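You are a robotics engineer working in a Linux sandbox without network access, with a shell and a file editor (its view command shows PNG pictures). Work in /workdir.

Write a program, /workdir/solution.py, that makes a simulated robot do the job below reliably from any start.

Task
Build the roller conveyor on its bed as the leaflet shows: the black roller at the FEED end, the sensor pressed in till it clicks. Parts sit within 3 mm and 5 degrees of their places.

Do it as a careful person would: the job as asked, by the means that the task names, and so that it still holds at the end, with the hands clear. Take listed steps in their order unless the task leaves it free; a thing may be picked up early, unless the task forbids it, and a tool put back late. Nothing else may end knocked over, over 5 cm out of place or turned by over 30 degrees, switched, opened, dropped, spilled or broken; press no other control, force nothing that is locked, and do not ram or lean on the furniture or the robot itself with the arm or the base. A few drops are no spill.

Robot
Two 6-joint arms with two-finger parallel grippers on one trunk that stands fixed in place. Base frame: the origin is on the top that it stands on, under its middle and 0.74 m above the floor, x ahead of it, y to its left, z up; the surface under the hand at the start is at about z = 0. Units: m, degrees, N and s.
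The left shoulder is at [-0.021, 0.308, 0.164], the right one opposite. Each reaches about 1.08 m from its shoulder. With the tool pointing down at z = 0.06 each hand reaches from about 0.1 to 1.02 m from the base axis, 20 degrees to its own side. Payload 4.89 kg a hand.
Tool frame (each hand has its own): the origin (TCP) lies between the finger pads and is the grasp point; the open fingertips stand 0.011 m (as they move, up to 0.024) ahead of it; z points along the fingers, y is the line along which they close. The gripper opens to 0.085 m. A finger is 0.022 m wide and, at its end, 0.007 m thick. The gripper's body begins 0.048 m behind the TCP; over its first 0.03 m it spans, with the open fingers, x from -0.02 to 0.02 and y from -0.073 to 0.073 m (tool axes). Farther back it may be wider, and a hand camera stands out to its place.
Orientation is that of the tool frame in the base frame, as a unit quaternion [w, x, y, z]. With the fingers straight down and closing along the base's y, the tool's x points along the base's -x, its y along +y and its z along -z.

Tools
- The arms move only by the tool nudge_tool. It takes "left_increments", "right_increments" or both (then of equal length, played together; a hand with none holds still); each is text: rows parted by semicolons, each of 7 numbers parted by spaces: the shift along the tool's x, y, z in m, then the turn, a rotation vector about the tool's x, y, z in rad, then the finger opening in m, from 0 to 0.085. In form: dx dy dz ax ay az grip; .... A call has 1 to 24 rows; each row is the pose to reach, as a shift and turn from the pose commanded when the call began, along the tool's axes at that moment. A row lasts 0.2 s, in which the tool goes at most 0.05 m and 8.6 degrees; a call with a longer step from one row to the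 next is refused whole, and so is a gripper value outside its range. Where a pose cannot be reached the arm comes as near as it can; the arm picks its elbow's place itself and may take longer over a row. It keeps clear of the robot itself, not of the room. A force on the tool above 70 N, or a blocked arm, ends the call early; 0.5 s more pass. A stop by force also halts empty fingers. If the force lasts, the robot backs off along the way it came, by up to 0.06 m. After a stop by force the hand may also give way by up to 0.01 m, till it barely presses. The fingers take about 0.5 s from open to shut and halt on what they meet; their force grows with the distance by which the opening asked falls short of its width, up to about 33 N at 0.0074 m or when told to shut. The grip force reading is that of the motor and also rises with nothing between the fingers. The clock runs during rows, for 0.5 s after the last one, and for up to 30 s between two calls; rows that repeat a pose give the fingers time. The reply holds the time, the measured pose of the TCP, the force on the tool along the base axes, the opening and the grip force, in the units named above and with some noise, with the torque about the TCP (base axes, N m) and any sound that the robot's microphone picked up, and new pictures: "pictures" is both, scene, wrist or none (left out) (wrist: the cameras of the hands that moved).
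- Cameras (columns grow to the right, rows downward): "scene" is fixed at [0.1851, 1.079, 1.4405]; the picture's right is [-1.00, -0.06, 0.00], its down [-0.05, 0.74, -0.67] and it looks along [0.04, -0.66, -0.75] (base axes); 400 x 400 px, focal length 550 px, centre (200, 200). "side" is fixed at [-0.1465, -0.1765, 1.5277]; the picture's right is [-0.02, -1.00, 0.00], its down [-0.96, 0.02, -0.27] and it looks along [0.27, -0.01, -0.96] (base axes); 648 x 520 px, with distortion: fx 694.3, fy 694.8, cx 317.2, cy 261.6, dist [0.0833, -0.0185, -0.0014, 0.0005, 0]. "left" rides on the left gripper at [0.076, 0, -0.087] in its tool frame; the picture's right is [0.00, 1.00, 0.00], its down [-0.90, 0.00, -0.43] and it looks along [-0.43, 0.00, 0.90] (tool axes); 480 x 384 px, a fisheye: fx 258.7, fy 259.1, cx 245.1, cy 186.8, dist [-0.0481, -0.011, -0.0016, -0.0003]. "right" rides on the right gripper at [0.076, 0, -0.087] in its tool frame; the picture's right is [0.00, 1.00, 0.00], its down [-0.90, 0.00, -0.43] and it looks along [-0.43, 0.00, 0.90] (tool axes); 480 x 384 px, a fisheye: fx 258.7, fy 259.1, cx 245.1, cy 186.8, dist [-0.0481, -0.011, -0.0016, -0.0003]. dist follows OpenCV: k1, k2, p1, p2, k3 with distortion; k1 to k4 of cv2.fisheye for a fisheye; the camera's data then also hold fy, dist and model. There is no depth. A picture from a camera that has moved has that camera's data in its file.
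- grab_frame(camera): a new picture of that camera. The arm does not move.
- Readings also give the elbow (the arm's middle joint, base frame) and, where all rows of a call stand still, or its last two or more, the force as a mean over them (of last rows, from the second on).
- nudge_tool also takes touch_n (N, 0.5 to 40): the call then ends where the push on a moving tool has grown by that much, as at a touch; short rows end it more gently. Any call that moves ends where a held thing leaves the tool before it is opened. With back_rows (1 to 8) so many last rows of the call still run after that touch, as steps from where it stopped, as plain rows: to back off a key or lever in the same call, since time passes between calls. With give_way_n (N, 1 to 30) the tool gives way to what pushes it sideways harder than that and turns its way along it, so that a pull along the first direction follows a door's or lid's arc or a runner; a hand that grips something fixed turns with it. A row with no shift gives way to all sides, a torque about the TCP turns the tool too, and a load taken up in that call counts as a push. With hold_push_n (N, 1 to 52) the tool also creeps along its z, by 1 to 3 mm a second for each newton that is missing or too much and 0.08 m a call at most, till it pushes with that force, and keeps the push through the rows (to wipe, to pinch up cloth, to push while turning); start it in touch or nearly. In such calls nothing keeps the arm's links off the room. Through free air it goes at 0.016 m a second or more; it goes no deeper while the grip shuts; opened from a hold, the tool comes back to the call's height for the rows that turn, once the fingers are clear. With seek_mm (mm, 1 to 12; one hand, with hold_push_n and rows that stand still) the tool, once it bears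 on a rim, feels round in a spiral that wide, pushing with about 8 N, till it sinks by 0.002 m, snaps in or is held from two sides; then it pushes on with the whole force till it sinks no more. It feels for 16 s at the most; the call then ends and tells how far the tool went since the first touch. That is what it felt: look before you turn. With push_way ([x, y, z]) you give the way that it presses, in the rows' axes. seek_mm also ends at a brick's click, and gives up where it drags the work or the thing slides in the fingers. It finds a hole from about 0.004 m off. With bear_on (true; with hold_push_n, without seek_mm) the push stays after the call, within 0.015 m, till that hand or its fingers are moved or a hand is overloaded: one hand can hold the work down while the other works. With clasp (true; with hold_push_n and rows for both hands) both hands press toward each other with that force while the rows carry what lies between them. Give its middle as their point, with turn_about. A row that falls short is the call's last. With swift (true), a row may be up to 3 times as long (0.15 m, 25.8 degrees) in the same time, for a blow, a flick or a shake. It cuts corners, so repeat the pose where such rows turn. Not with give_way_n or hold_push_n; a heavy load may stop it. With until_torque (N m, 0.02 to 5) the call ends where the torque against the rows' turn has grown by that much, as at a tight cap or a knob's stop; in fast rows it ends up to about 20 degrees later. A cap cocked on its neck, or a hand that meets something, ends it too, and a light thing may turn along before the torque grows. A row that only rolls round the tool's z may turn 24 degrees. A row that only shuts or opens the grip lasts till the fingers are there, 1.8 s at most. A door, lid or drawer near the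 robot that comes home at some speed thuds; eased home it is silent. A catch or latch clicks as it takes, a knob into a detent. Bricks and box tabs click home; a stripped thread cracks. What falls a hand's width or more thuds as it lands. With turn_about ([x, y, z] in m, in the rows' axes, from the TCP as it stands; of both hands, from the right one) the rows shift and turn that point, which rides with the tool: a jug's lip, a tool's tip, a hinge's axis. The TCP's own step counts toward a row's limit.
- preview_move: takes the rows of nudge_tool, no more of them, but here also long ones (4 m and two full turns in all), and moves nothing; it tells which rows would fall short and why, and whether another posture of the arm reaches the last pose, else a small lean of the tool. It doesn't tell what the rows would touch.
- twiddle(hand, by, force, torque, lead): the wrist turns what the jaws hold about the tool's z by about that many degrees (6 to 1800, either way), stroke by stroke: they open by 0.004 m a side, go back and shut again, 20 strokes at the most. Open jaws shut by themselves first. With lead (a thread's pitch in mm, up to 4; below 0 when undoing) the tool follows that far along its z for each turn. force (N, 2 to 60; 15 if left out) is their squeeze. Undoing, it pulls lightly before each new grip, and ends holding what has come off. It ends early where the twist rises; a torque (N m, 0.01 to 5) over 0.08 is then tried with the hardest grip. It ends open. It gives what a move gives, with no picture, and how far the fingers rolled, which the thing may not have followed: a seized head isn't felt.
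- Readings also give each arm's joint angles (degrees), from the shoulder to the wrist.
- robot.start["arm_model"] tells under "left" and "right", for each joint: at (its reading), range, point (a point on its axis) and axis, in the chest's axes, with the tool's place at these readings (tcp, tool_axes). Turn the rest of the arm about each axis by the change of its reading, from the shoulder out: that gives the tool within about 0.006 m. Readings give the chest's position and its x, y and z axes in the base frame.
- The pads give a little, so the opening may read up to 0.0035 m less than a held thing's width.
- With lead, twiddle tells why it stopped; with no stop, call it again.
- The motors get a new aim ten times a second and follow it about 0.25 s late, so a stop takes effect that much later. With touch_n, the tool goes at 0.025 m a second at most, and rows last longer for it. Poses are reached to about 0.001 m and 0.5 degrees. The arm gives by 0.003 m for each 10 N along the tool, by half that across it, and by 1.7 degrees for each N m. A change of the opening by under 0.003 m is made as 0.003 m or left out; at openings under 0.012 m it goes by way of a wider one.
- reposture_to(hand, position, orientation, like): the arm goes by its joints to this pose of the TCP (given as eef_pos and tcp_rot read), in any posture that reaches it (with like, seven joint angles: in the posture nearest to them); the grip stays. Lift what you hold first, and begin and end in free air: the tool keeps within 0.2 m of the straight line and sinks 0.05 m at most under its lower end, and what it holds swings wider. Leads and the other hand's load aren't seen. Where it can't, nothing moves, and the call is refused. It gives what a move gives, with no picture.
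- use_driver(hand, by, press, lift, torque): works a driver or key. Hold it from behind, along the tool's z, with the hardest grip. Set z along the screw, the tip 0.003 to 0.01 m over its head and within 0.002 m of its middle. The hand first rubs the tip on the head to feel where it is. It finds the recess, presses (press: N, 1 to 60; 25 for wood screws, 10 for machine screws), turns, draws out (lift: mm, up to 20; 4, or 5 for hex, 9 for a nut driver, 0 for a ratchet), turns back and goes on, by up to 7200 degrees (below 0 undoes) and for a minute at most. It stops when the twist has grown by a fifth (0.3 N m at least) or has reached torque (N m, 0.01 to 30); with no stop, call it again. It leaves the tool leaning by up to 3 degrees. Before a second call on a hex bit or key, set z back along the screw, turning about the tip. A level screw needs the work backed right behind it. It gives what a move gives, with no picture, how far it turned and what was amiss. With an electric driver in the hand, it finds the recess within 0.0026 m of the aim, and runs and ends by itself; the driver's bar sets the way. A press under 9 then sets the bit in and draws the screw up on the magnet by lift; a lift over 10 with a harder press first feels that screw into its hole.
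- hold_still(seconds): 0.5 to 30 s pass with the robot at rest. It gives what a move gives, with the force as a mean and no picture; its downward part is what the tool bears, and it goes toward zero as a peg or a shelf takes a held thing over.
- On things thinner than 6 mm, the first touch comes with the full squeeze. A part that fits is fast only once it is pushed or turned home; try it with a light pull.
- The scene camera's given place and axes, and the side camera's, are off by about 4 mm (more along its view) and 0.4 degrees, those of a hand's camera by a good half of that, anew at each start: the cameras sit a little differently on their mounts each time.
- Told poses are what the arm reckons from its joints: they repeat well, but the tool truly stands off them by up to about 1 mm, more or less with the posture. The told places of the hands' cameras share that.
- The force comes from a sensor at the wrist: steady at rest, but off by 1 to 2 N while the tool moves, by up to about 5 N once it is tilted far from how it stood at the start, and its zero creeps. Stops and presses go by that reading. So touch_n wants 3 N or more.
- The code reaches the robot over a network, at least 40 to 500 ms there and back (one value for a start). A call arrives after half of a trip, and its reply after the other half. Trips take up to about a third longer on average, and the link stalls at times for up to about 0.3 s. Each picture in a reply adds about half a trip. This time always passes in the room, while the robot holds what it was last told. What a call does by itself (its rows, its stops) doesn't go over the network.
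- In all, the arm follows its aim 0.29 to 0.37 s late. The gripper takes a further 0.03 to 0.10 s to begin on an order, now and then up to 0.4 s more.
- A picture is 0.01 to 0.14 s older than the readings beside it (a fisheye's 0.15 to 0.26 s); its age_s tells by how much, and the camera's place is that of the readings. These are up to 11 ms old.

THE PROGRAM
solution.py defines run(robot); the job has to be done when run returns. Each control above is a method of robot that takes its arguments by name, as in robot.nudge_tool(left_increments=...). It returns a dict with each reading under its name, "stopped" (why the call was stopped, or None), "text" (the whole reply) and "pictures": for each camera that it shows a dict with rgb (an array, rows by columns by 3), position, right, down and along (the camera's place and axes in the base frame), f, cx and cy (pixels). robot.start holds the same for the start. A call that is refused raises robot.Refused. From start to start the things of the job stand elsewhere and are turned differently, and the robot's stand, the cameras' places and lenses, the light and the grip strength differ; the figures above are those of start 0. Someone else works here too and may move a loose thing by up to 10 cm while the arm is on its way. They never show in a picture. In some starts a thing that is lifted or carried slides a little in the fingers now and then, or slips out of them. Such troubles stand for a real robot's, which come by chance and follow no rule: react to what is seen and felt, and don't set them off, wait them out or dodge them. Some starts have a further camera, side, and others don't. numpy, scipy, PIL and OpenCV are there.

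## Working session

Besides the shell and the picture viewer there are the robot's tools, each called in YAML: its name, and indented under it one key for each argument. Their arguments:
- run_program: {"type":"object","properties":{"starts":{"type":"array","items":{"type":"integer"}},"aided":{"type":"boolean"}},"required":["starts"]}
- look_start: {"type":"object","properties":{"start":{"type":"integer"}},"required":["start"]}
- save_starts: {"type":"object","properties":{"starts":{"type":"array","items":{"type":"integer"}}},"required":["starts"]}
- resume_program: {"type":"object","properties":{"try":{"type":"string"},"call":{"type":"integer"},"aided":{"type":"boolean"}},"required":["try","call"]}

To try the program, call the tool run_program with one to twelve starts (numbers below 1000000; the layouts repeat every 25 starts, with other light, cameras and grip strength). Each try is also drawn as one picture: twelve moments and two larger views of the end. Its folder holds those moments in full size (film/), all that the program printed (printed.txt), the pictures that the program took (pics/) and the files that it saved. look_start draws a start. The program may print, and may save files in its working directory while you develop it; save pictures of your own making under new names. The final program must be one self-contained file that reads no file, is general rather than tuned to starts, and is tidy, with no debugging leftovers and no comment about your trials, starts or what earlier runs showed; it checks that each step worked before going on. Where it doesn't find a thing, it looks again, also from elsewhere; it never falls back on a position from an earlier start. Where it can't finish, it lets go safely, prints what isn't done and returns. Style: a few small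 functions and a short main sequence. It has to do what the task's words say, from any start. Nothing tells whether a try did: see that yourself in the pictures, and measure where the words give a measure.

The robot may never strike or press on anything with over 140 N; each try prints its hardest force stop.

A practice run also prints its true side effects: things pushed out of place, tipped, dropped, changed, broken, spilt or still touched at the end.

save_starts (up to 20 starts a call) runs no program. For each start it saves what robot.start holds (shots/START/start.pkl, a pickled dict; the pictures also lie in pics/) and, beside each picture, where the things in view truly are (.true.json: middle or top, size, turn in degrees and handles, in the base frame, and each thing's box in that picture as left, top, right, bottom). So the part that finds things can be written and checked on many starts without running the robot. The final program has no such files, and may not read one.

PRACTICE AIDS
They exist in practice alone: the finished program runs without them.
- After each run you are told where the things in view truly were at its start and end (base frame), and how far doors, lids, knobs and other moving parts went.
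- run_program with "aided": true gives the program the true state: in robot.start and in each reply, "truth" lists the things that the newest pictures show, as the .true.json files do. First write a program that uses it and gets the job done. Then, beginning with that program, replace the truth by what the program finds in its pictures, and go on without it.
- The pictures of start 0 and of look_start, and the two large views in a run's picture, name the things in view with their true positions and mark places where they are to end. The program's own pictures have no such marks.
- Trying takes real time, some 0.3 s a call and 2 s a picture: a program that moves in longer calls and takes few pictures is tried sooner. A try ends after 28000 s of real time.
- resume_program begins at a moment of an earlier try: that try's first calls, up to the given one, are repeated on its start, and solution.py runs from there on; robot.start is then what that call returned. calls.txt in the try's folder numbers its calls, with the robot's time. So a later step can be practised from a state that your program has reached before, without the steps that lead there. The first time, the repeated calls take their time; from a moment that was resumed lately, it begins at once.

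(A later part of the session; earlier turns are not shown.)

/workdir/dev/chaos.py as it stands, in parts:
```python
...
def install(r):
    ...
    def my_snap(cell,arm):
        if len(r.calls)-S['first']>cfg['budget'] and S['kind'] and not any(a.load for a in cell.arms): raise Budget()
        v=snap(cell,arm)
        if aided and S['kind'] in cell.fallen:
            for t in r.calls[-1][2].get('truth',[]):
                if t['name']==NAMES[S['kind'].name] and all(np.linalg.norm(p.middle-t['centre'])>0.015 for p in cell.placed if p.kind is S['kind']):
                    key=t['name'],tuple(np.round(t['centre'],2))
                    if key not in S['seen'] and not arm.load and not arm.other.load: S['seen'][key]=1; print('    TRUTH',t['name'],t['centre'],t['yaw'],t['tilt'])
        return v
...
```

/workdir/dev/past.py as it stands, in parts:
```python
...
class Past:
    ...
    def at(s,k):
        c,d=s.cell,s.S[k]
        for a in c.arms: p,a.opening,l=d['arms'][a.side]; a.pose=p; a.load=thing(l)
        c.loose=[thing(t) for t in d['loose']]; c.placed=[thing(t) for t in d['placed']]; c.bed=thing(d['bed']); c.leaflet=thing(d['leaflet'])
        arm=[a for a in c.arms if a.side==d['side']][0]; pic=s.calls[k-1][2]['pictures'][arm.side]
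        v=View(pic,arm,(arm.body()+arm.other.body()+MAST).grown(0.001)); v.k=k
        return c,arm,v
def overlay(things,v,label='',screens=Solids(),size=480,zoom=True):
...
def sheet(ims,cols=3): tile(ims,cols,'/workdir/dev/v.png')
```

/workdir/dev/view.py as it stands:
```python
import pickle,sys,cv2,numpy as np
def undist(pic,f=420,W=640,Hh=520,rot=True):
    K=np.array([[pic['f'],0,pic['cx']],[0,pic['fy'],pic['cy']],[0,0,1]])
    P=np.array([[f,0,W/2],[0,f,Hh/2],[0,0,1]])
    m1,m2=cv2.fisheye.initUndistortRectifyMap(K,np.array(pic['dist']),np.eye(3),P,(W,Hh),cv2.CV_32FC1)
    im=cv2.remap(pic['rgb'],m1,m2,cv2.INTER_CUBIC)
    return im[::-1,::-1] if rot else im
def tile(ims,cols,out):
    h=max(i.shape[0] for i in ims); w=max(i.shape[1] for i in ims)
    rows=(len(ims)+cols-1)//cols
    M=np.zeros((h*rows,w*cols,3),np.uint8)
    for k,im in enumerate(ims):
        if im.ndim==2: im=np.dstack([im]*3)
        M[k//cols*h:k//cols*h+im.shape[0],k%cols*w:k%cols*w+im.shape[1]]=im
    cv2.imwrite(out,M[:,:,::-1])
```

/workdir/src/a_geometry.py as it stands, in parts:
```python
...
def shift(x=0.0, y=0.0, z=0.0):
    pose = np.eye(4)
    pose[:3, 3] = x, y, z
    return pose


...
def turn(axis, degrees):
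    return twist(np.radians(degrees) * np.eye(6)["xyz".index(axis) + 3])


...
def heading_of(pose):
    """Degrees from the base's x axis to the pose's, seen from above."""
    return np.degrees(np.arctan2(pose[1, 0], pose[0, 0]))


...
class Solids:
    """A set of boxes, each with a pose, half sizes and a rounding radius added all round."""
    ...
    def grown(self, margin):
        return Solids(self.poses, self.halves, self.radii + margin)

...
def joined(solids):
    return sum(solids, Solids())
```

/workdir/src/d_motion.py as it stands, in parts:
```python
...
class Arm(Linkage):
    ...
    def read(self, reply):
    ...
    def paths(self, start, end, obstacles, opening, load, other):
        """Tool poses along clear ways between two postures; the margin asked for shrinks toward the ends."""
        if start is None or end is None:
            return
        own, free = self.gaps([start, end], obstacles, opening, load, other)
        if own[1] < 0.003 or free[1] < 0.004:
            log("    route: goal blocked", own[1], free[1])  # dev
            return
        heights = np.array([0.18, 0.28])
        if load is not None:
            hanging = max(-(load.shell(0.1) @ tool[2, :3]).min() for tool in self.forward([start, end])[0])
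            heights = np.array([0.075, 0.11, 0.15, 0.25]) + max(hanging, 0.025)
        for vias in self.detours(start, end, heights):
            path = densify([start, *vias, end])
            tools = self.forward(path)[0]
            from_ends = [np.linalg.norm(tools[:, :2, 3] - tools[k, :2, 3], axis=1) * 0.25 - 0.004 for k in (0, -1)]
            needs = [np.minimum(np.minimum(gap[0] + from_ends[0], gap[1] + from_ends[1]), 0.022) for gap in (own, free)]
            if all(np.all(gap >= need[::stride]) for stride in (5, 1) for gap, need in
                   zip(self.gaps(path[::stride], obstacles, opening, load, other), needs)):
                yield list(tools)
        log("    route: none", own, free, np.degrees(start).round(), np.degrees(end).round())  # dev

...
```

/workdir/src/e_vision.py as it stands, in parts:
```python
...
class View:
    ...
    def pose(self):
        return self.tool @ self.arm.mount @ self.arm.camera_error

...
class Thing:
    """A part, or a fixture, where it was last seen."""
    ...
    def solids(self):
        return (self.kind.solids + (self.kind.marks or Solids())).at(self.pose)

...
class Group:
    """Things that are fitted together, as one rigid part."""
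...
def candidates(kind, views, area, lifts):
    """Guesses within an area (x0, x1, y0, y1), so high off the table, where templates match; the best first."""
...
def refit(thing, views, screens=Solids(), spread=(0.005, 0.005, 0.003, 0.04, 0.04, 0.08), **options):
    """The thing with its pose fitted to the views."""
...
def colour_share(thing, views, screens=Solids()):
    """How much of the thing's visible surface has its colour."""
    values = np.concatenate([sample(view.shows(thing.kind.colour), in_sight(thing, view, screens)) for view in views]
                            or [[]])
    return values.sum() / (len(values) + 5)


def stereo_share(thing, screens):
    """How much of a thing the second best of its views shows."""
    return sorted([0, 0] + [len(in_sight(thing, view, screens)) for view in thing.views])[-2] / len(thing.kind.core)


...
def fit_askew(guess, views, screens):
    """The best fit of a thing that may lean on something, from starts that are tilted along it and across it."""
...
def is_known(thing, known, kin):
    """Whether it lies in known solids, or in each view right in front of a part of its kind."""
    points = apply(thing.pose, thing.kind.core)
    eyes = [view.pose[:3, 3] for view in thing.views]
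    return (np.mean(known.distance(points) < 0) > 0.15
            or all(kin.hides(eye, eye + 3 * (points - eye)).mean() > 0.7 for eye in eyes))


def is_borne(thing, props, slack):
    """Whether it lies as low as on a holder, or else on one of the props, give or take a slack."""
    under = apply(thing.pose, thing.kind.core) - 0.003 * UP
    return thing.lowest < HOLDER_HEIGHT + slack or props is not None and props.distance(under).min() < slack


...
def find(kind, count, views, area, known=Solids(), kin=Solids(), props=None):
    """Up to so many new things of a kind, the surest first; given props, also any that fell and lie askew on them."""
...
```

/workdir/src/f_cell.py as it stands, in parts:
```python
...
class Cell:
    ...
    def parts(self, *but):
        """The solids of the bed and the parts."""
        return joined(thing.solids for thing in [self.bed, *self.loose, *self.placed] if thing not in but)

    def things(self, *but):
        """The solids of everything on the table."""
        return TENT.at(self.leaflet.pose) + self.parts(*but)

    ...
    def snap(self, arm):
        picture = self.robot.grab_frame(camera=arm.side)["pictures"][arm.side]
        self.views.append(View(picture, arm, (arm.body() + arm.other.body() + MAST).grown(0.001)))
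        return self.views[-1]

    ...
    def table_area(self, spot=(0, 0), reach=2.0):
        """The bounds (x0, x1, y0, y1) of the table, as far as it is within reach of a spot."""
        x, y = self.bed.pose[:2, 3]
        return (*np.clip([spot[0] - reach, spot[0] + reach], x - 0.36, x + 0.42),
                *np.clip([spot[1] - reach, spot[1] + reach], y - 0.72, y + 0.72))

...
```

```bash
cd /workdir/dev; cat > ch.py <<'E'
"""ch.py RUN [lo hi]: digest of a chaos run"""
import sys,re
L=open(f'/workdir/runs/{sys.argv[1]}/printed.txt').read().split('\n'); k=0
lo,hi=(int(sys.argv[2]),int(sys.argv[3])) if len(sys.argv)>2 else (None,None)
for l in L:
    m=re.findall(r'#(\d+)',l)
    if m: k=int(m[-1])
    t=re.sub(r'#\d+','',l).strip(); t=re.sub(r'\s+',' ',t)
    if lo is not None:
        if lo<=k<=hi and t and 'route: none' not in t and 'goal blocked' not in t: print(k,t[:170])
    elif re.search('CHAOS|TRUTH|STEP|Setback|Stopped|leant|struck|handover|stopover|Traceback|Error|Not seen|touched|While',t): print(k,t[:110])
E
python ch.py 024_start3
```

```text
73 CHAOS drop side frame [ 0.439 -0.272 0.122]
73 Setback: the side frame slipped out of the fingers.
81 TRUTH side frame [0.386, -0.353, 0.039] -112.0 0
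81 TRUTH side frame [0.435, -0.312, 0.022] -109.0 91
109 TRUTH side frame [0.35, -0.05, 0.043] -90.0 0
109 STEP DONE side frame calls 53 drops 1
115 handover [0.36 0.3 0.11] [0.04 0. 0.047]
124 CHAOS drop side frame [0.51 0.012 0.176]
124 Setback: the side frame slipped out of the fingers.
134 TRUTH side frame [0.447, -0.008, 0.01] -104.0 104
145 handover [0.36 0.3 0.11] [0.04 0. 0.047]
181 TRUTH side frame [0.27, -0.05, 0.043] 90.0 0
181 STEP DONE side frame calls 72 drops 1
196 CHAOS drop black roller [0.286 0.141 0.111]
196 Setback: the black roller slipped out of the fingers.
204 TRUTH drive roller [0.28, 0.199, 0.025] 6.0 84
220 touched [-1.0, 0.3, -10.6, -0.1, -0.2, 0.3] [0.5 0.6 0.8]
220 Setback: the fingers did not get hold of the black roller.
238 touched [-0.5, 0.2, -9.1, -0.1, 0.2, 0.2] [ 1.5 -0.1 0.3]
238 Setback: the fingers did not get hold of the black roller.
256 touched [-0.3, 0.3, -9.0, 0.0, -0.1, 0.2] [0.4 0.3 1.6]
256 Setback: the fingers did not get hold of the black roller.
277 touched [0.9, -0.3, -7.9, -0.2, -0.1, 0.3] [0.3 0.5 1.8]
277 Setback: the fingers did not get hold of the black roller.
315 TRUTH drive roller [0.309, 0.049, 0.051] 90.0 103
315 STEP DONE black roller calls 134 drops 1
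330 CHAOS drop silver roller [0.237 0.313 0.093]
330 Setback: the silver roller slipped out of the fingers.
338 TRUTH roller [0.231, 0.212, 0.018] -83.0 8
338 TRUTH roller [0.251, 0.147, 0.018] 0.0 57
338 TRUTH roller [0.273, 0.466, 0.012] -36.0 0
338 TRUTH roller [0.22, 0.332, 0.018] -84.0 34
338 TRUTH roller [0.224, 0.292, 0.018] -83.0 11
360 TRUTH roller [0.31, 0.01, 0.051] -90.0 56
360 STEP DONE silver roller calls 45 drops 1
379 CHAOS drop silver roller [0.296 0.158 0.108]
379 Setback: the silver roller slipped out of the fingers.
390 TRUTH roller [0.229, 0.146, 0.018] -9.0 56
390 TRUTH roller [0.294, 0.138, 0.012] 123.0 108
421 TRUTH roller [0.31, -0.03, 0.051] -90.0 56
421 STEP DONE silver roller calls 61 drops 1
438 CHAOS drop silver roller [0.385 0.333 0.118]
438 Setback: the silver roller slipped out of the fingers.
446 TRUTH roller [0.466, 0.323, 0.012] 106.0 97
475 TRUTH roller [0.31, -0.07, 0.051] 90.0 101
475 STEP DONE silver roller calls 54 drops 1
490 CHAOS drop silver roller [ 0.319 -0.002 0.126]
490 Setback: the silver roller slipped out of the fingers.
500 TRUTH roller [0.309, 0.031, 0.065] -90.0 34
515 Setback: the silver roller slipped out of the fingers.
540 touched [0.5, 0.0, -1.8, -0.3, -0.3, 0.2] [ 0.5 -0.1 1.1]
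556 TRUTH roller [0.311, -0.109, 0.051] 90.0 114
556 STEP DONE silver roller calls 81 drops 1
568 Setback: the silver roller slipped out of the fingers.
608 Setback: the silver roller slipped out of the fingers.
645 CHAOS drop silver roller [ 0.321 -0.048 0.107]
645 Setback: the silver roller slipped out of the fingers.
653 TRUTH roller [0.316, -0.009, 0.07] 63.0 100
716 Setback: the silver roller is no longer where it was seen.
816 STEP GIVEN UP silver roller 818
838 CHAOS drop guide rail [ 0.352 -0.05 0.118]
838 Setback: the guide rail slipped out of the fingers.
848 TRUTH guide rail [0.134, -0.069, 0.008] 62.0 0
848 TRUTH guide rail [0.377, -0.093, 0.03] -98.0 90
857 handover [0.44 0.3 0.11] [-0.04 0. 0.028]
932 Setback: the guide rail does not go into its seat.
950 TRUTH guide rail [0.347, -0.043, 0.082] 91.0 5
976 TRUTH guide rail [0.35, -0.051, 0.074] 90.0 2
984 Setback: the guide rail is not in its seat.
1020 Setback: the guide rail is not in its seat.
1052 Setback: the guide rail is not in its seat.
1073 STEP GIVEN UP guide rail 1080
1095 Setback: the guide rail is no longer where it was seen.
1114 CHAOS drop guide rail [ 0.163 -0.059 0.092]
1114 Setback: the guide rail slipped out of the fingers.
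1122 TRUTH guide rail [0.135, -0.069, 0.008] 62.0 0
1148 TRUTH guide rail [0.27, -0.05, 0.075] 90.0 2
1148 STEP DONE guide rail calls 68 drops 1
1173 Setback: the fingers did not get hold of the end stop.
1183 TRUTH end stop [0.405, 0.063, 0.043] 0.0 23
1195 CHAOS drop end stop [ 0.337 -0.157 0.178]
1195 Setback: the end stop slipped out of the fingers.
1205 TRUTH end stop [0.548, -0.254, 0.028] 59.0 90
1214 stopover [ 0.11 -0.09 0.01] 0.0
1223 Setback: the end stop had to be set down, to be taken anew.
1233 TRUTH end stop [0.135, -0.07, 0.006] -135.0 90
1257 TRUTH end stop [0.309, -0.196, 0.048] 91.0 0
1257 STEP DONE end stop calls 109 drops 1
1275 CHAOS drop sensor arch [0.524 0.311 0.288]
1275 Setback: the sensor arch slipped out of the fingers.
1283 TRUTH sensor arch [0.444, 0.367, 0.017] 170.0 91
1313 TRUTH sensor arch [0.308, -0.091, 0.07] -89.0 0
1313 STEP DONE sensor arch calls 56 drops 1
1334 CHAOS drop sensor [0.419 0.22 0.126]
1334 Setback: the sensor slipped out of the fingers.
1344 TRUTH counting sensor [0.445, 0.219, 0.012] -170.0 90
1379 TRUTH counting sensor [0.308, -0.091, 0.136] 91.0 0
1379 STEP DONE sensor calls 66 drops 1
1379 STEP DONE sensor calls 6 drops 0
```

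```bash
cd /workdir/dev; python ch.py 024_start3 488 760 | grep -v "bed \[\|confirm\|lookalikes" | cut -c1-150 | head -120
```

```text
490 in hand [-0.6, 0.1, -1.1, -0.0, -0.0, 0.1] support 0.56 evidence 46 views 1
490 CHAOS drop silver roller [ 0.319 -0.002 0.126]
490 Setback: the silver roller slipped out of the fingers.
500 TRUTH roller [0.309, 0.031, 0.065] -90.0 34
503 look silver roller [ 0.319 -0.003 0.02 ] 0.14 2 [([0.309, 0.031, 0.066], 0.89), ([0.518, -0.041, 0.029], 0.39)]
511 look silver roller [0.309 0.031 0.066] 0.14 2 [([0.309, 0.032, 0.065], 0.83), ([0.296, 0.131, 0.035], 0.38)]
511 left lean 0 0.046 0.0285 0.3 [-0. 0. 0.024]
515 hover [0.3, 0.0, 0.1, 0.0, 0.3, 0.1] support 0.78
515 grip 0.0224 [-0.2, -0.3, -0.8, -0.1, 0.0, 0.1] [-0.3 0.4 4.2]
515 STOP left stopped in row 4 (left hand): the held thing left the tool; the commanded pose is now the measured one [0.3096 0.0316 0.1085] 0.0
515 Setback: the silver roller slipped out of the fingers.
527 look silver roller [0.309 0.032 0.02 ] 0.14 2 [([0.298, -0.023, 0.079], 0.41), ([0.31, 0.03, 0.038], 0.43)]
533 look silver roller [0.295 0.139 0.015] 0.14 2 [([0.294, 0.138, 0.013], 0.59)]
533 right lean 2 0.0285 0.0285 0.3 [-0. -0. 0.015]
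540 hover [0.2, -0.7, -0.0, 0.0, -0.3, -0.4] support 0.54
540 touched [0.5, 0.0, -1.8, -0.3, -0.3, 0.2] [ 0.5 -0.1 1.1]
540 grip 0.0239 [0.8, 0.3, -3.5, -0.3, -0.3, 0.2] [0.1 0.1 0. ]
546 in hand [-0.4, 0.1, -0.3, -0.0, 0.3, 0.2] support 0.60 evidence 67 views 1
549 in hand [-0.1, -0.1, -0.0, 0.0, -0.1, -0.1] support 0.73 evidence 100 views 1
549 lowered [ 0.5 -0.1 0.9] [ 0.3 -0.1 -0.4]
556 TRUTH roller [0.311, -0.109, 0.051] 90.0 114
556 placed silver roller [0.2, 0.1, 0.5, 0.0, 0.0, -0.1] 0.6 support 0.86
556 STEP DONE silver roller calls 81 drops 1
556 silver roller
564 look silver roller [0.31 0.03 0.038] 0.14 2 [([0.308, 0.031, 0.07], 0.54), ([0.416, 0.268, 0.013], 0.36)]
564 left lean 9 0.046 0.0285 0.3 [-0. -0. 0.021]
568 hover [-0.4, -0.1, 0.6, -0.0, -0.8, 0.1] support 0.55
568 grip 0.0217 [0.2, 0.2, -1.2, -0.2, 0.0, -0.1] [ 0.3 -0.1 2.7]
568 STOP left stopped in row 4 (left hand): the held thing left the tool; the commanded pose is now the measured one [0.3113 0.0313 0.108 ] 0.0
568 Setback: the silver roller slipped out of the fingers.
580 look silver roller [0.308 0.031 0.02 ] 0.14 2 [([0.308, -0.058, 0.076], 0.37), ([0.32, -0.024, 0.077], 0.36)]
586 look silver roller [0.308 0.031 0.02 ] 0.3 2 [([0.308, -0.102, 0.069], 0.64)]
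594 look silver roller [ 0.308 -0.102 0.069] 0.14 2 [([0.31, 0.03, 0.066], 0.84), ([0.522, -0.094, 0.032], 0.55)]
602 look silver roller [0.31 0.03 0.066] 0.14 2 [([0.309, 0.03, 0.066], 0.73), ([0.308, -0.071, 0.074], 0.55)]
602 right lean 1 0.046 0.0285 0.3 [-0. 0. 0.024]
608 hover [0.1, -0.8, 0.9, 0.0, 0.9, 0.2] support 0.67
608 grip 0.0213 [0.2, 0.2, -1.0, -0.2, -0.2, -0.3] [ 0.3 -0.3 2.4]
608 STOP right stopped in row 5 (right hand): the held thing left the tool; the commanded pose is now the measured one [0.3084 0.0296 0.1124] 0.0
608 Setback: the silver roller slipped out of the fingers.
622 look silver roller [0.309 0.03 0.02 ] 0.14 2 [([0.308, -0.058, 0.075], 0.37), ([0.316, 0.019, 0.075], 0.38)]
628 look silver roller [0.309 0.03 0.02 ] 0.3 2 [([0.309, 0.029, 0.069], 0.63)]
634 look silver roller [0.309 0.029 0.069] 0.14 2 [([0.309, 0.031, 0.071], 0.58), ([0.309, -0.071, 0.073], 0.55)]
634 right lean 5 0.046 0.0285 0.3 [-0. -0. 0.021]
640 hover [0.2, -0.7, -1.1, 0.0, -2.8, 0.1] support 0.68
640 grip 0.0236 [-0.7, 0.3, 0.6, 0.3, 0.2, 0.2] [-0.3 0.4 0. ]
645 in hand [-0.7, 0.1, -0.1, -0.0, 0.0, 0.2] support 0.79 evidence 96 views 1
645 CHAOS drop silver roller [ 0.321 -0.048 0.107]
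645 Setback: the silver roller slipped out of the fingers.
653 TRUTH roller [0.316, -0.009, 0.07] 63.0 100
656 look silver roller [ 0.321 -0.048 0.02 ] 0.14 2 [([0.299, -0.066, 0.081], 0.43)]
662 look silver roller [ 0.321 -0.048 0.02 ] 0.3 2 [([0.533, 0.138, 0.034], 0.65)]
670 look silver roller [0.533 0.138 0.034] 0.14 2 [([0.417, 0.225, 0.017], 0.53)]
676 look silver roller [0.533 0.138 0.034] 0.3 2 []
682 look silver roller [0.417 0.225 0.017] 0.14 2 []
688 look silver roller [0.417 0.225 0.017] 0.3 2 [([0.716, 0.266, 0.042], 0.53)]
696 look silver roller [ 0.347 -0.16 -0. ] 0.2 2 [([0.318, 0.001, 0.072], 0.44)]
704 look silver roller [0.318 0.001 0.072] 0.14 2 [([0.308, -0.073, 0.074], 0.46)]
712 look silver roller [ 0.308 -0.073 0.074] 0.14 2 [([0.524, -0.087, 0.031], 0.51), ([0.308, -0.071, 0.072], 0.58)]
712 right lean 0 0.046 0.0285 0.3 [-0. 0. 0.015]
716 hover [0.1, 0.0, -0.4, 0.0, 0.0, -0.1] support 0.44
716 Setback: the silver roller is no longer where it was seen.
722 look silver roller [ 0.308 -0.071 0.072] 0.14 2 []
728 look silver roller [ 0.308 -0.071 0.072] 0.3 2 [([0.317, -0.009, 0.068], 0.8), ([0.307, -0.109, 0.077], 0.62)]
734 look silver roller [ 0.307 -0.109 0.077] 0.14 2 [([0.524, -0.103, 0.031], 0.41)]
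740 look silver roller [ 0.307 -0.109 0.077] 0.3 2 [([0.307, -0.073, 0.076], 0.67), ([0.309, -0.111, 0.073], 0.62)]
746 look silver roller [ 0.309 -0.111 0.073] 0.14 2 [([0.313, -0.019, 0.025], 0.36)]
752 look silver roller [ 0.309 -0.111 0.073] 0.3 2 [([0.314, -0.075, 0.079], 0.64)]
758 look silver roller [ 0.368 -0.083 -0. ] 0.27 2 []
```

```bash
cd /workdir/dev; cat > t45.py <<'E'
from past import *
P=Past('024_start3'); ims=[]
T=Thing(SILVER_ROLLER,shift(0.309,0.031,0.065))
for a,b in (524,527),(577,580),(619,622),(653,656),(719,722):
    ks=[k for k in P.keys if k<=b][-2:]; vs=[P.at(k)[2] for k in ks]; c=P.cell
    c.loose=[t for t in c.loose if t.kind not in (SILVER_ROLLER,SENSOR)]
    if b>650: T=Thing(SILVER_ROLLER,shift(0.316,-0.009,0.07)@turn('z',153))
    known=c.things(); kin=joined(t.solids for t in c.placed if t.kind is SILVER_ROLLER).grown(MM)
    f=fit_askew(T,vs,known); f.views=vs
    print(ks,'true fit',np.round(f.middle,3),round(f.support,2),round(colour_share(f,vs,known),2),is_known(f,known,Solids()),is_known(f,Solids(),kin),round(stereo_share(f,known),2))
    G=list(candidates(SILVER_ROLLER,vs,c.table_area(T.middle,0.25),np.arange(0,0.08,0.013))); G=[g for g in G if is_borne(g,c.parts(),0.012) and not is_known(g,known,Solids())]
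    print('   ',[(i,np.round(g.middle,3).tolist(),round(heading_of(g.pose)),round(float(g.support),2),is_known(g,Solids(),kin)) for i,g in enumerate(G) if np.linalg.norm(g.middle-T.middle)<0.025][:3],len(G))
    ims+=[overlay([f],v,'',known,size=300,zoom=False) for v in vs]
sheet(ims,5)
E
python t45.py
```

```text
[524, 527] true fit [0.309 0.032 0.065] 0.8 0.53 False False 0.97
    [(8, [0.326, 0.024, 0.08], 21, 0.42, False), (10, [0.329, 0.036, 0.067], 0, 0.41, False)] 121
[577, 580] true fit [0.309 0.031 0.065] 0.65 0.41 False False 0.96
    [(6, [0.314, 0.021, 0.08], 159, 0.42, False), (9, [0.326, 0.033, 0.067], 0, 0.34, False)] 111
[619, 622] true fit [0.31  0.031 0.064] 0.64 0.43 False False 0.89
    [(6, [0.314, 0.021, 0.08], 159, 0.42, False), (10, [0.329, 0.036, 0.067], 0, 0.35, False)] 110
[653, 656] true fit [ 0.317 -0.008  0.072] 0.38 0.55 False False 0.97
    [(7, [0.315, -0.004, 0.08], 173, 0.41, False)] 113
[719, 722] true fit [ 0.316 -0.009  0.073] 0.35 0.46 False False 0.98
    [(9, [0.312, -0.016, 0.08], 7, 0.33, False)] 89
```

View /workdir/dev/v.png

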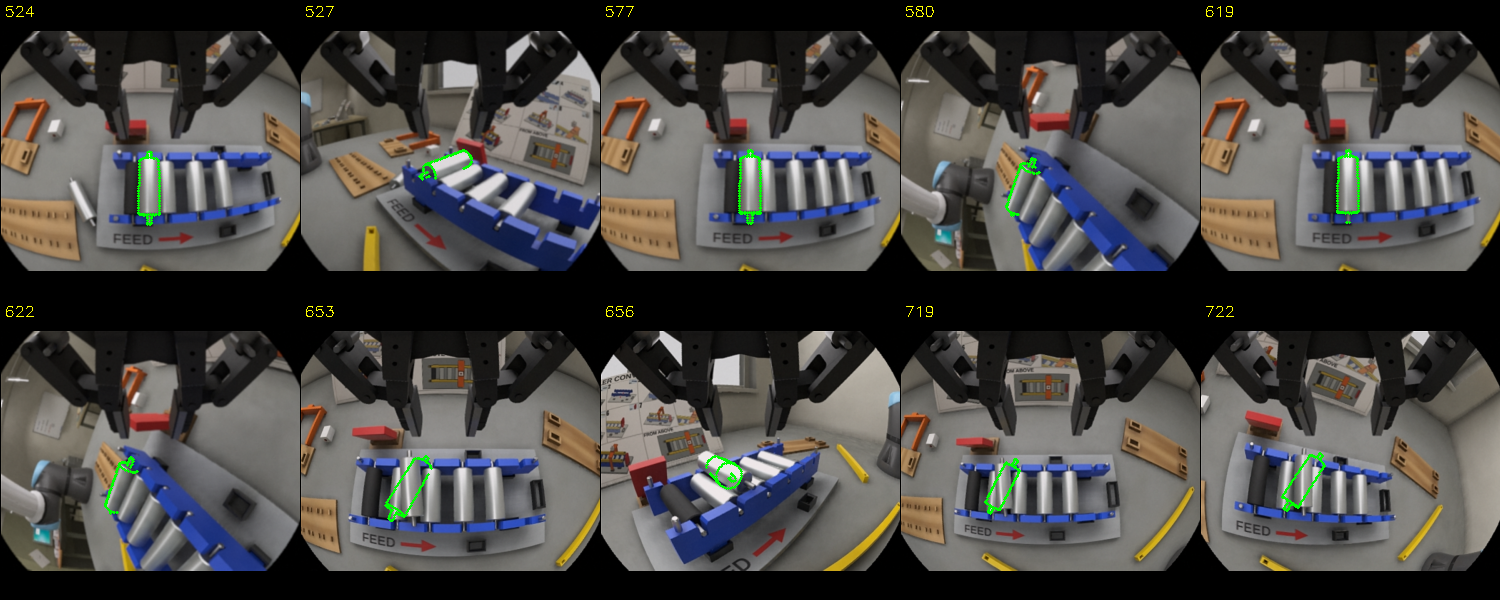

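```bash
cd /workdir/dev; cat > t46.py <<'E'
from past import *
import time
run='024_start3'; P=Past(run); K=[k for k in P.keys if 495<k<816 and P.S[k]['caller']=='look_at']
rows=[]
for a,b in zip(K[::2],K[1::2]):
    if b-a>6: print('skip',a,b); continue
    vs=[P.at(k)[2] for k in (a,b)]; c=P.cell
    T=[t['centre'] for k in (a,b) for t in P.calls[k-1][2]['truth'] if t['name']=='roller']
    c.loose=[t for t in c.loose if t.kind not in (SILVER_ROLLER,SENSOR)]
    e,z=vs[0].pose[:3,3],vs[0].pose[:3,2]; s=e-z*(e[2]-0.04)/z[2]; known=c.things()
    found=find(SILVER_ROLLER,4,vs,c.table_area(s,0.25),known,Solids(),c.parts())
    hs=[refit(Thing(SILVER_ROLLER,c.bed.pose@shift(x*MM,0,0.065)@turn('z',90)),vs,known,reaches=(9,6,4,3,2,1.5)) for x in range(-110,111,10)]
    hs=[h for h in hs if h.support>0.35 and not is_known(h,known,Solids()) and is_borne(h,c.parts(),0.005)]
    t0=time.time(); behind=refit(Thing(Group([c.bed,*c.placed]),np.eye(4)),vs,spread=LEVEL,reaches=(4,2,1.5))
    ev=lambda sc: refit(behind,vs,sc,[1e-6]*6,reaches=(1.5,)).evidence
    e0=ev(Solids())
    for src,L in ('t',found),('h',hs):
      for f in L:
        real=min([np.linalg.norm(f.middle-t) for t in T]+[1])<0.007
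        rows.append((real,src,b,np.round(f.middle,3).tolist(),round(float(f.support),2),round(f.evidence),round(e0-ev(f.solids.grown(0.0015)))))
print('real'); [print(*r[1:]) for r in rows if r[0]]
print('phantoms',sum(not r[0] for r in rows))
for r in sorted([r for r in rows if not r[0]],key=lambda r:-r[4]*np.clip(1-r[6]/max(r[5],1),0,1))[:14]: print(*r[1:])
print('top support')
for r in sorted([r for r in rows if not r[0]],key=lambda r:-r[4])[:12]: print(*r[1:])
E
time python t46.py
```

```text
real
phantoms 0
top support
real	0m0.563s
user	0m0.650s
sys	0m0.112s
```

```bash
cd /workdir/dev; python - <<'E'
from past import *
P=Past('024_start3'); print([(k,P.S[k]['caller']) for k in P.keys if 495<k<530])
E
python - <<'E'
import re
s=open('/workdir/dev/chaos.py').read()
s=s.replace("        v=snap(cell,arm)\n","        v=snap(cell,arm); r.states[v.k]['caller']=sys._getframe(1).f_code.co_name\n")
open('/workdir/dev/chaos.py','w').write(s)
s=open('/workdir/dev/t46.py').read()
s=s.replace("K=[k for k in P.keys if 495<k<816 and P.S[k]['caller']=='look_at']","import re; K=[]\nfor l in open(f'/workdir/runs/{run}/printed.txt'):\n    m=[int(x) for x in re.findall(r'#(\\d+)',l)]\n    if ' look silver' in l and m and 495<m[-1]<816: K+=[k for k in P.keys if k<=m[-1]][-2:]")
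s=s.replace("if b-a>6","if b-a>9")
open('/workdir/dev/t46.py','w').write(s)
E
time python t46.py
```

```text
[(500, 'my_snap'), (503, 'my_snap'), (508, 'my_snap'), (511, 'my_snap'), (515, 'my_snap'), (524, 'my_snap'), (527, 'my_snap')]
real
t 503 [0.295, 0.137, 0.012] 0.68 125 0
h 503 [0.309, 0.031, 0.066] 0.9 283 5
h 503 [0.308, 0.026, 0.066] 0.52 85 60
t 511 [0.309, 0.032, 0.065] 0.83 217 18
t 511 [0.293, 0.142, 0.017] 0.42 39 0
h 511 [0.309, 0.032, 0.065] 0.83 221 17
h 511 [0.309, 0.026, 0.064] 0.55 77 14
t 527 [0.294, 0.139, 0.012] 0.5 53 0
h 527 [0.309, 0.032, 0.065] 0.79 194 -62
t 533 [0.294, 0.138, 0.013] 0.58 132 0
h 533 [0.311, 0.032, 0.067] 0.72 171 14
h 564 [0.309, 0.032, 0.066] 0.83 236 -16
h 564 [0.308, 0.025, 0.067] 0.51 65 -4
h 580 [0.309, 0.03, 0.065] 0.64 133 -36
h 586 [0.308, 0.03, 0.065] 0.7 77 7
h 586 [0.309, 0.028, 0.065] 0.58 61 9
t 594 [0.31, 0.03, 0.066] 0.85 228 56
h 594 [0.31, 0.03, 0.066] 0.84 232 54
t 602 [0.309, 0.03, 0.066] 0.73 156 1
h 602 [0.309, 0.03, 0.066] 0.71 165 -2
h 602 [0.309, 0.024, 0.067] 0.53 76 50
h 622 [0.31, 0.031, 0.065] 0.65 163 -39
h 628 [0.309, 0.031, 0.065] 0.72 89 36
h 628 [0.308, 0.028, 0.067] 0.55 54 41
t 634 [0.309, 0.031, 0.066] 0.73 160 -23
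h 634 [0.309, 0.031, 0.066] 0.72 162 -26
h 634 [0.309, 0.025, 0.066] 0.57 84 9
h 746 [0.312, -0.013, 0.066] 0.46 56 7
t 758 [0.317, -0.003, 0.072] 0.55 50 66
h 758 [0.313, -0.007, 0.067] 0.63 73 49
h 783 [0.313, -0.013, 0.066] 0.43 46 25
h 791 [0.313, -0.01, 0.065] 0.55 13 5
phantoms 304
t 594 [0.521, -0.096, 0.034] 0.56 70 0
t 813 [0.526, -0.095, 0.026] 0.56 43 0
t 670 [0.416, 0.224, 0.021] 0.55 32 0
t 670 [0.729, 0.304, 0.043] 0.55 10 0
t 712 [0.524, -0.088, 0.031] 0.51 63 0
h 799 [0.312, -0.13, 0.066] 0.63 10 2
h 688 [0.312, -0.006, 0.064] 0.72 32 10
h 722 [0.309, -0.01, 0.07] 0.65 155 41
t 704 [0.308, -0.02, 0.031] 0.46 72 1
h 767 [0.31, -0.013, 0.066] 0.45 52 -21
t 503 [0.32, 0.031, 0.063] 0.52 75 11
h 799 [0.31, -0.124, 0.067] 0.59 8 2
t 503 [0.309, 0.036, 0.024] 0.44 48 -7
t 527 [0.311, 0.029, 0.025] 0.44 20 -16
top support
h 807 [0.309, -0.051, 0.067] 0.84 70 104
h 775 [0.308, -0.087, 0.064] 0.81 30 25
h 688 [0.312, -0.091, 0.066] 0.8 21 16
h 807 [0.31, -0.013, 0.067] 0.77 49 64
h 807 [0.309, -0.132, 0.065] 0.76 65 113
h 807 [0.309, -0.123, 0.068] 0.75 70 133
h 752 [0.312, 0.064, 0.068] 0.74 59 122
h 807 [0.309, -0.017, 0.069] 0.74 33 74
h 767 [0.309, -0.09, 0.066] 0.73 58 79
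h 688 [0.312, -0.006, 0.064] 0.72 32 10
t 728 [0.308, -0.071, 0.076] 0.72 103 165
t 740 [0.307, -0.073, 0.077] 0.68 79 154
real	1m9.219s
user	1m19.862s
sys	0m0.263s
```

```bash
cd /workdir/dev; python ch.py 024_start3 200 300 | grep -v "bed \[\|confirm\|lookalikes" | cut -c1-130 | head -34; python - <<'E'
from past import *
P=Past('024_start3'); ims=[]
for k in 204,207,220,238,256,277,299:
    k=max(j for j in P.keys if j<=k); c,arm,v=P.at(k); ims.append(overlay([t for t in c.loose if t.kind.solids is ROLLER_SHAPE],v,'',size=400,zoom=False))
print([(t['name'],t['centre']) for t in P.calls[219][2]['truth'] if 'roller' in t['name']]); c=P.at(220)[0]; print([(t.kind.name,np.round(t.middle,3)) for t in c.loose if 'roller' in t.kind.name])
sheet(ims,4)
E
```

```text
204 TRUTH drive roller [0.28, 0.199, 0.025] 6.0 84
207 look black roller [0.286 0.141 0.02 ] 0.14 2 [([0.277, 0.198, 0.027], 0.66), ([0.25, -0.099, 0.033], 0.61)]
213 look black roller [0.277 0.198 0.027] 0.14 2 [([0.277, 0.199, 0.023], 0.57), ([0.123, 0.387, 0.016], 0.4)]
213 right lean 1 0.046 0.046 0.3 [-0.004 0. 0.015]
220 hover [0.0, -0.3, 0.4, -0.0, 0.4, -0.0] support 0.48
220 touched [-1.0, 0.3, -10.6, -0.1, -0.2, 0.3] [0.5 0.6 0.8]
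220 grip 0.0464 [0.2, -0.4, -12.4, 0.1, -0.2, 0.3] [0.1 0. 0.1]
220 Setback: the fingers did not get hold of the black roller.
234 look black roller [0.276 0.199 0.024] 0.14 2 [([0.279, 0.198, 0.025], 0.69), ([0.124, 0.383, 0.017], 0.41)]
234 left lean 12 0.046 0.046 0.3 [-0.004 -0. 0.015]
238 hover [0.7, 0.3, -0.3, 0.1, -0.1, -0.3] support 0.71
238 touched [-0.5, 0.2, -9.1, -0.1, 0.2, 0.2] [ 1.5 -0.1 0.3]
238 grip 0.046 [-0.1, 0.0, -10.8, 0.1, 0.3, 0.2] [ 0.7 0.1 -0.2]
238 Setback: the fingers did not get hold of the black roller.
249 look black roller [0.28 0.199 0.024] 0.14 2 [([0.279, 0.199, 0.024], 0.74)]
249 right lean 11 0.046 0.046 0.3 [-0.004 0. 0.015]
256 hover [0.8, -0.6, 0.5, 0.1, -0.4, -0.7] support 0.70
256 touched [-0.3, 0.3, -9.0, 0.0, -0.1, 0.2] [0.4 0.3 1.6]
256 grip 0.0464 [0.1, -0.1, -10.7, 0.2, -0.1, 0.2] [ 0.1 -0.2 0.1]
256 Setback: the fingers did not get hold of the black roller.
270 look black roller [0.28 0.199 0.024] 0.14 2 [([0.121, 0.382, 0.017], 0.8), ([0.278, 0.198, 0.025], 0.67)]
270 right lean 12 0.046 0.046 0.3 [-0.004 0. 0.015]
277 hover [0.0, -0.4, 0.2, 0.1, 0.0, -0.3] support 0.76
277 touched [0.9, -0.3, -7.9, -0.2, -0.1, 0.3] [0.3 0.5 1.8]
277 grip 0.0464 [0.2, 0.5, -10.1, -0.3, -0.1, 0.3] [0. 0. 0.4]
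277 Setback: the fingers did not get hold of the black roller.
291 look black roller [0.279 0.198 0.025] 0.14 2 [([0.279, 0.198, 0.025], 0.71), ([0.126, 0.391, 0.016], 0.52)]
291 left lean 30 0.046 0.046 0.3 [-0. -0.005 0.014]
295 hover [0.7, 0.3, -0.1, 0.1, 0.4, -0.3] support 0.69
295 grip 0.0236 [1.1, 0.0, -3.2, -0.1, 0.1, 0.4] [ 2.5 -2.3 9.9]
300 in hand [1.4, 0.2, -2.6, -0.0, 0.1, 0.0] support 0.47 evidence 20 views 1
[('drive roller', [0.28, 0.199, 0.025]), ('roller', [0.234, 0.212, 0.018]), ('roller', [0.24, 0.172, 0.018]), ('roller', [0.273, 0.466, 0.012]), ('roller', [0.22, 0.332, 0.018]), ('roller', [0.225, 0.292, 0.018]), ('roller cradle', [0.228, 0.272, 0.006])]
[('black roller', array([0.276, 0.199, 0.023])), ('silver roller', array([0.221, 0.33 , 0.019])), ('silver roller', array([0.226, 0.29 , 0.018])), ('silver roller', array([0.269, 0.467, 0.018]))]
```

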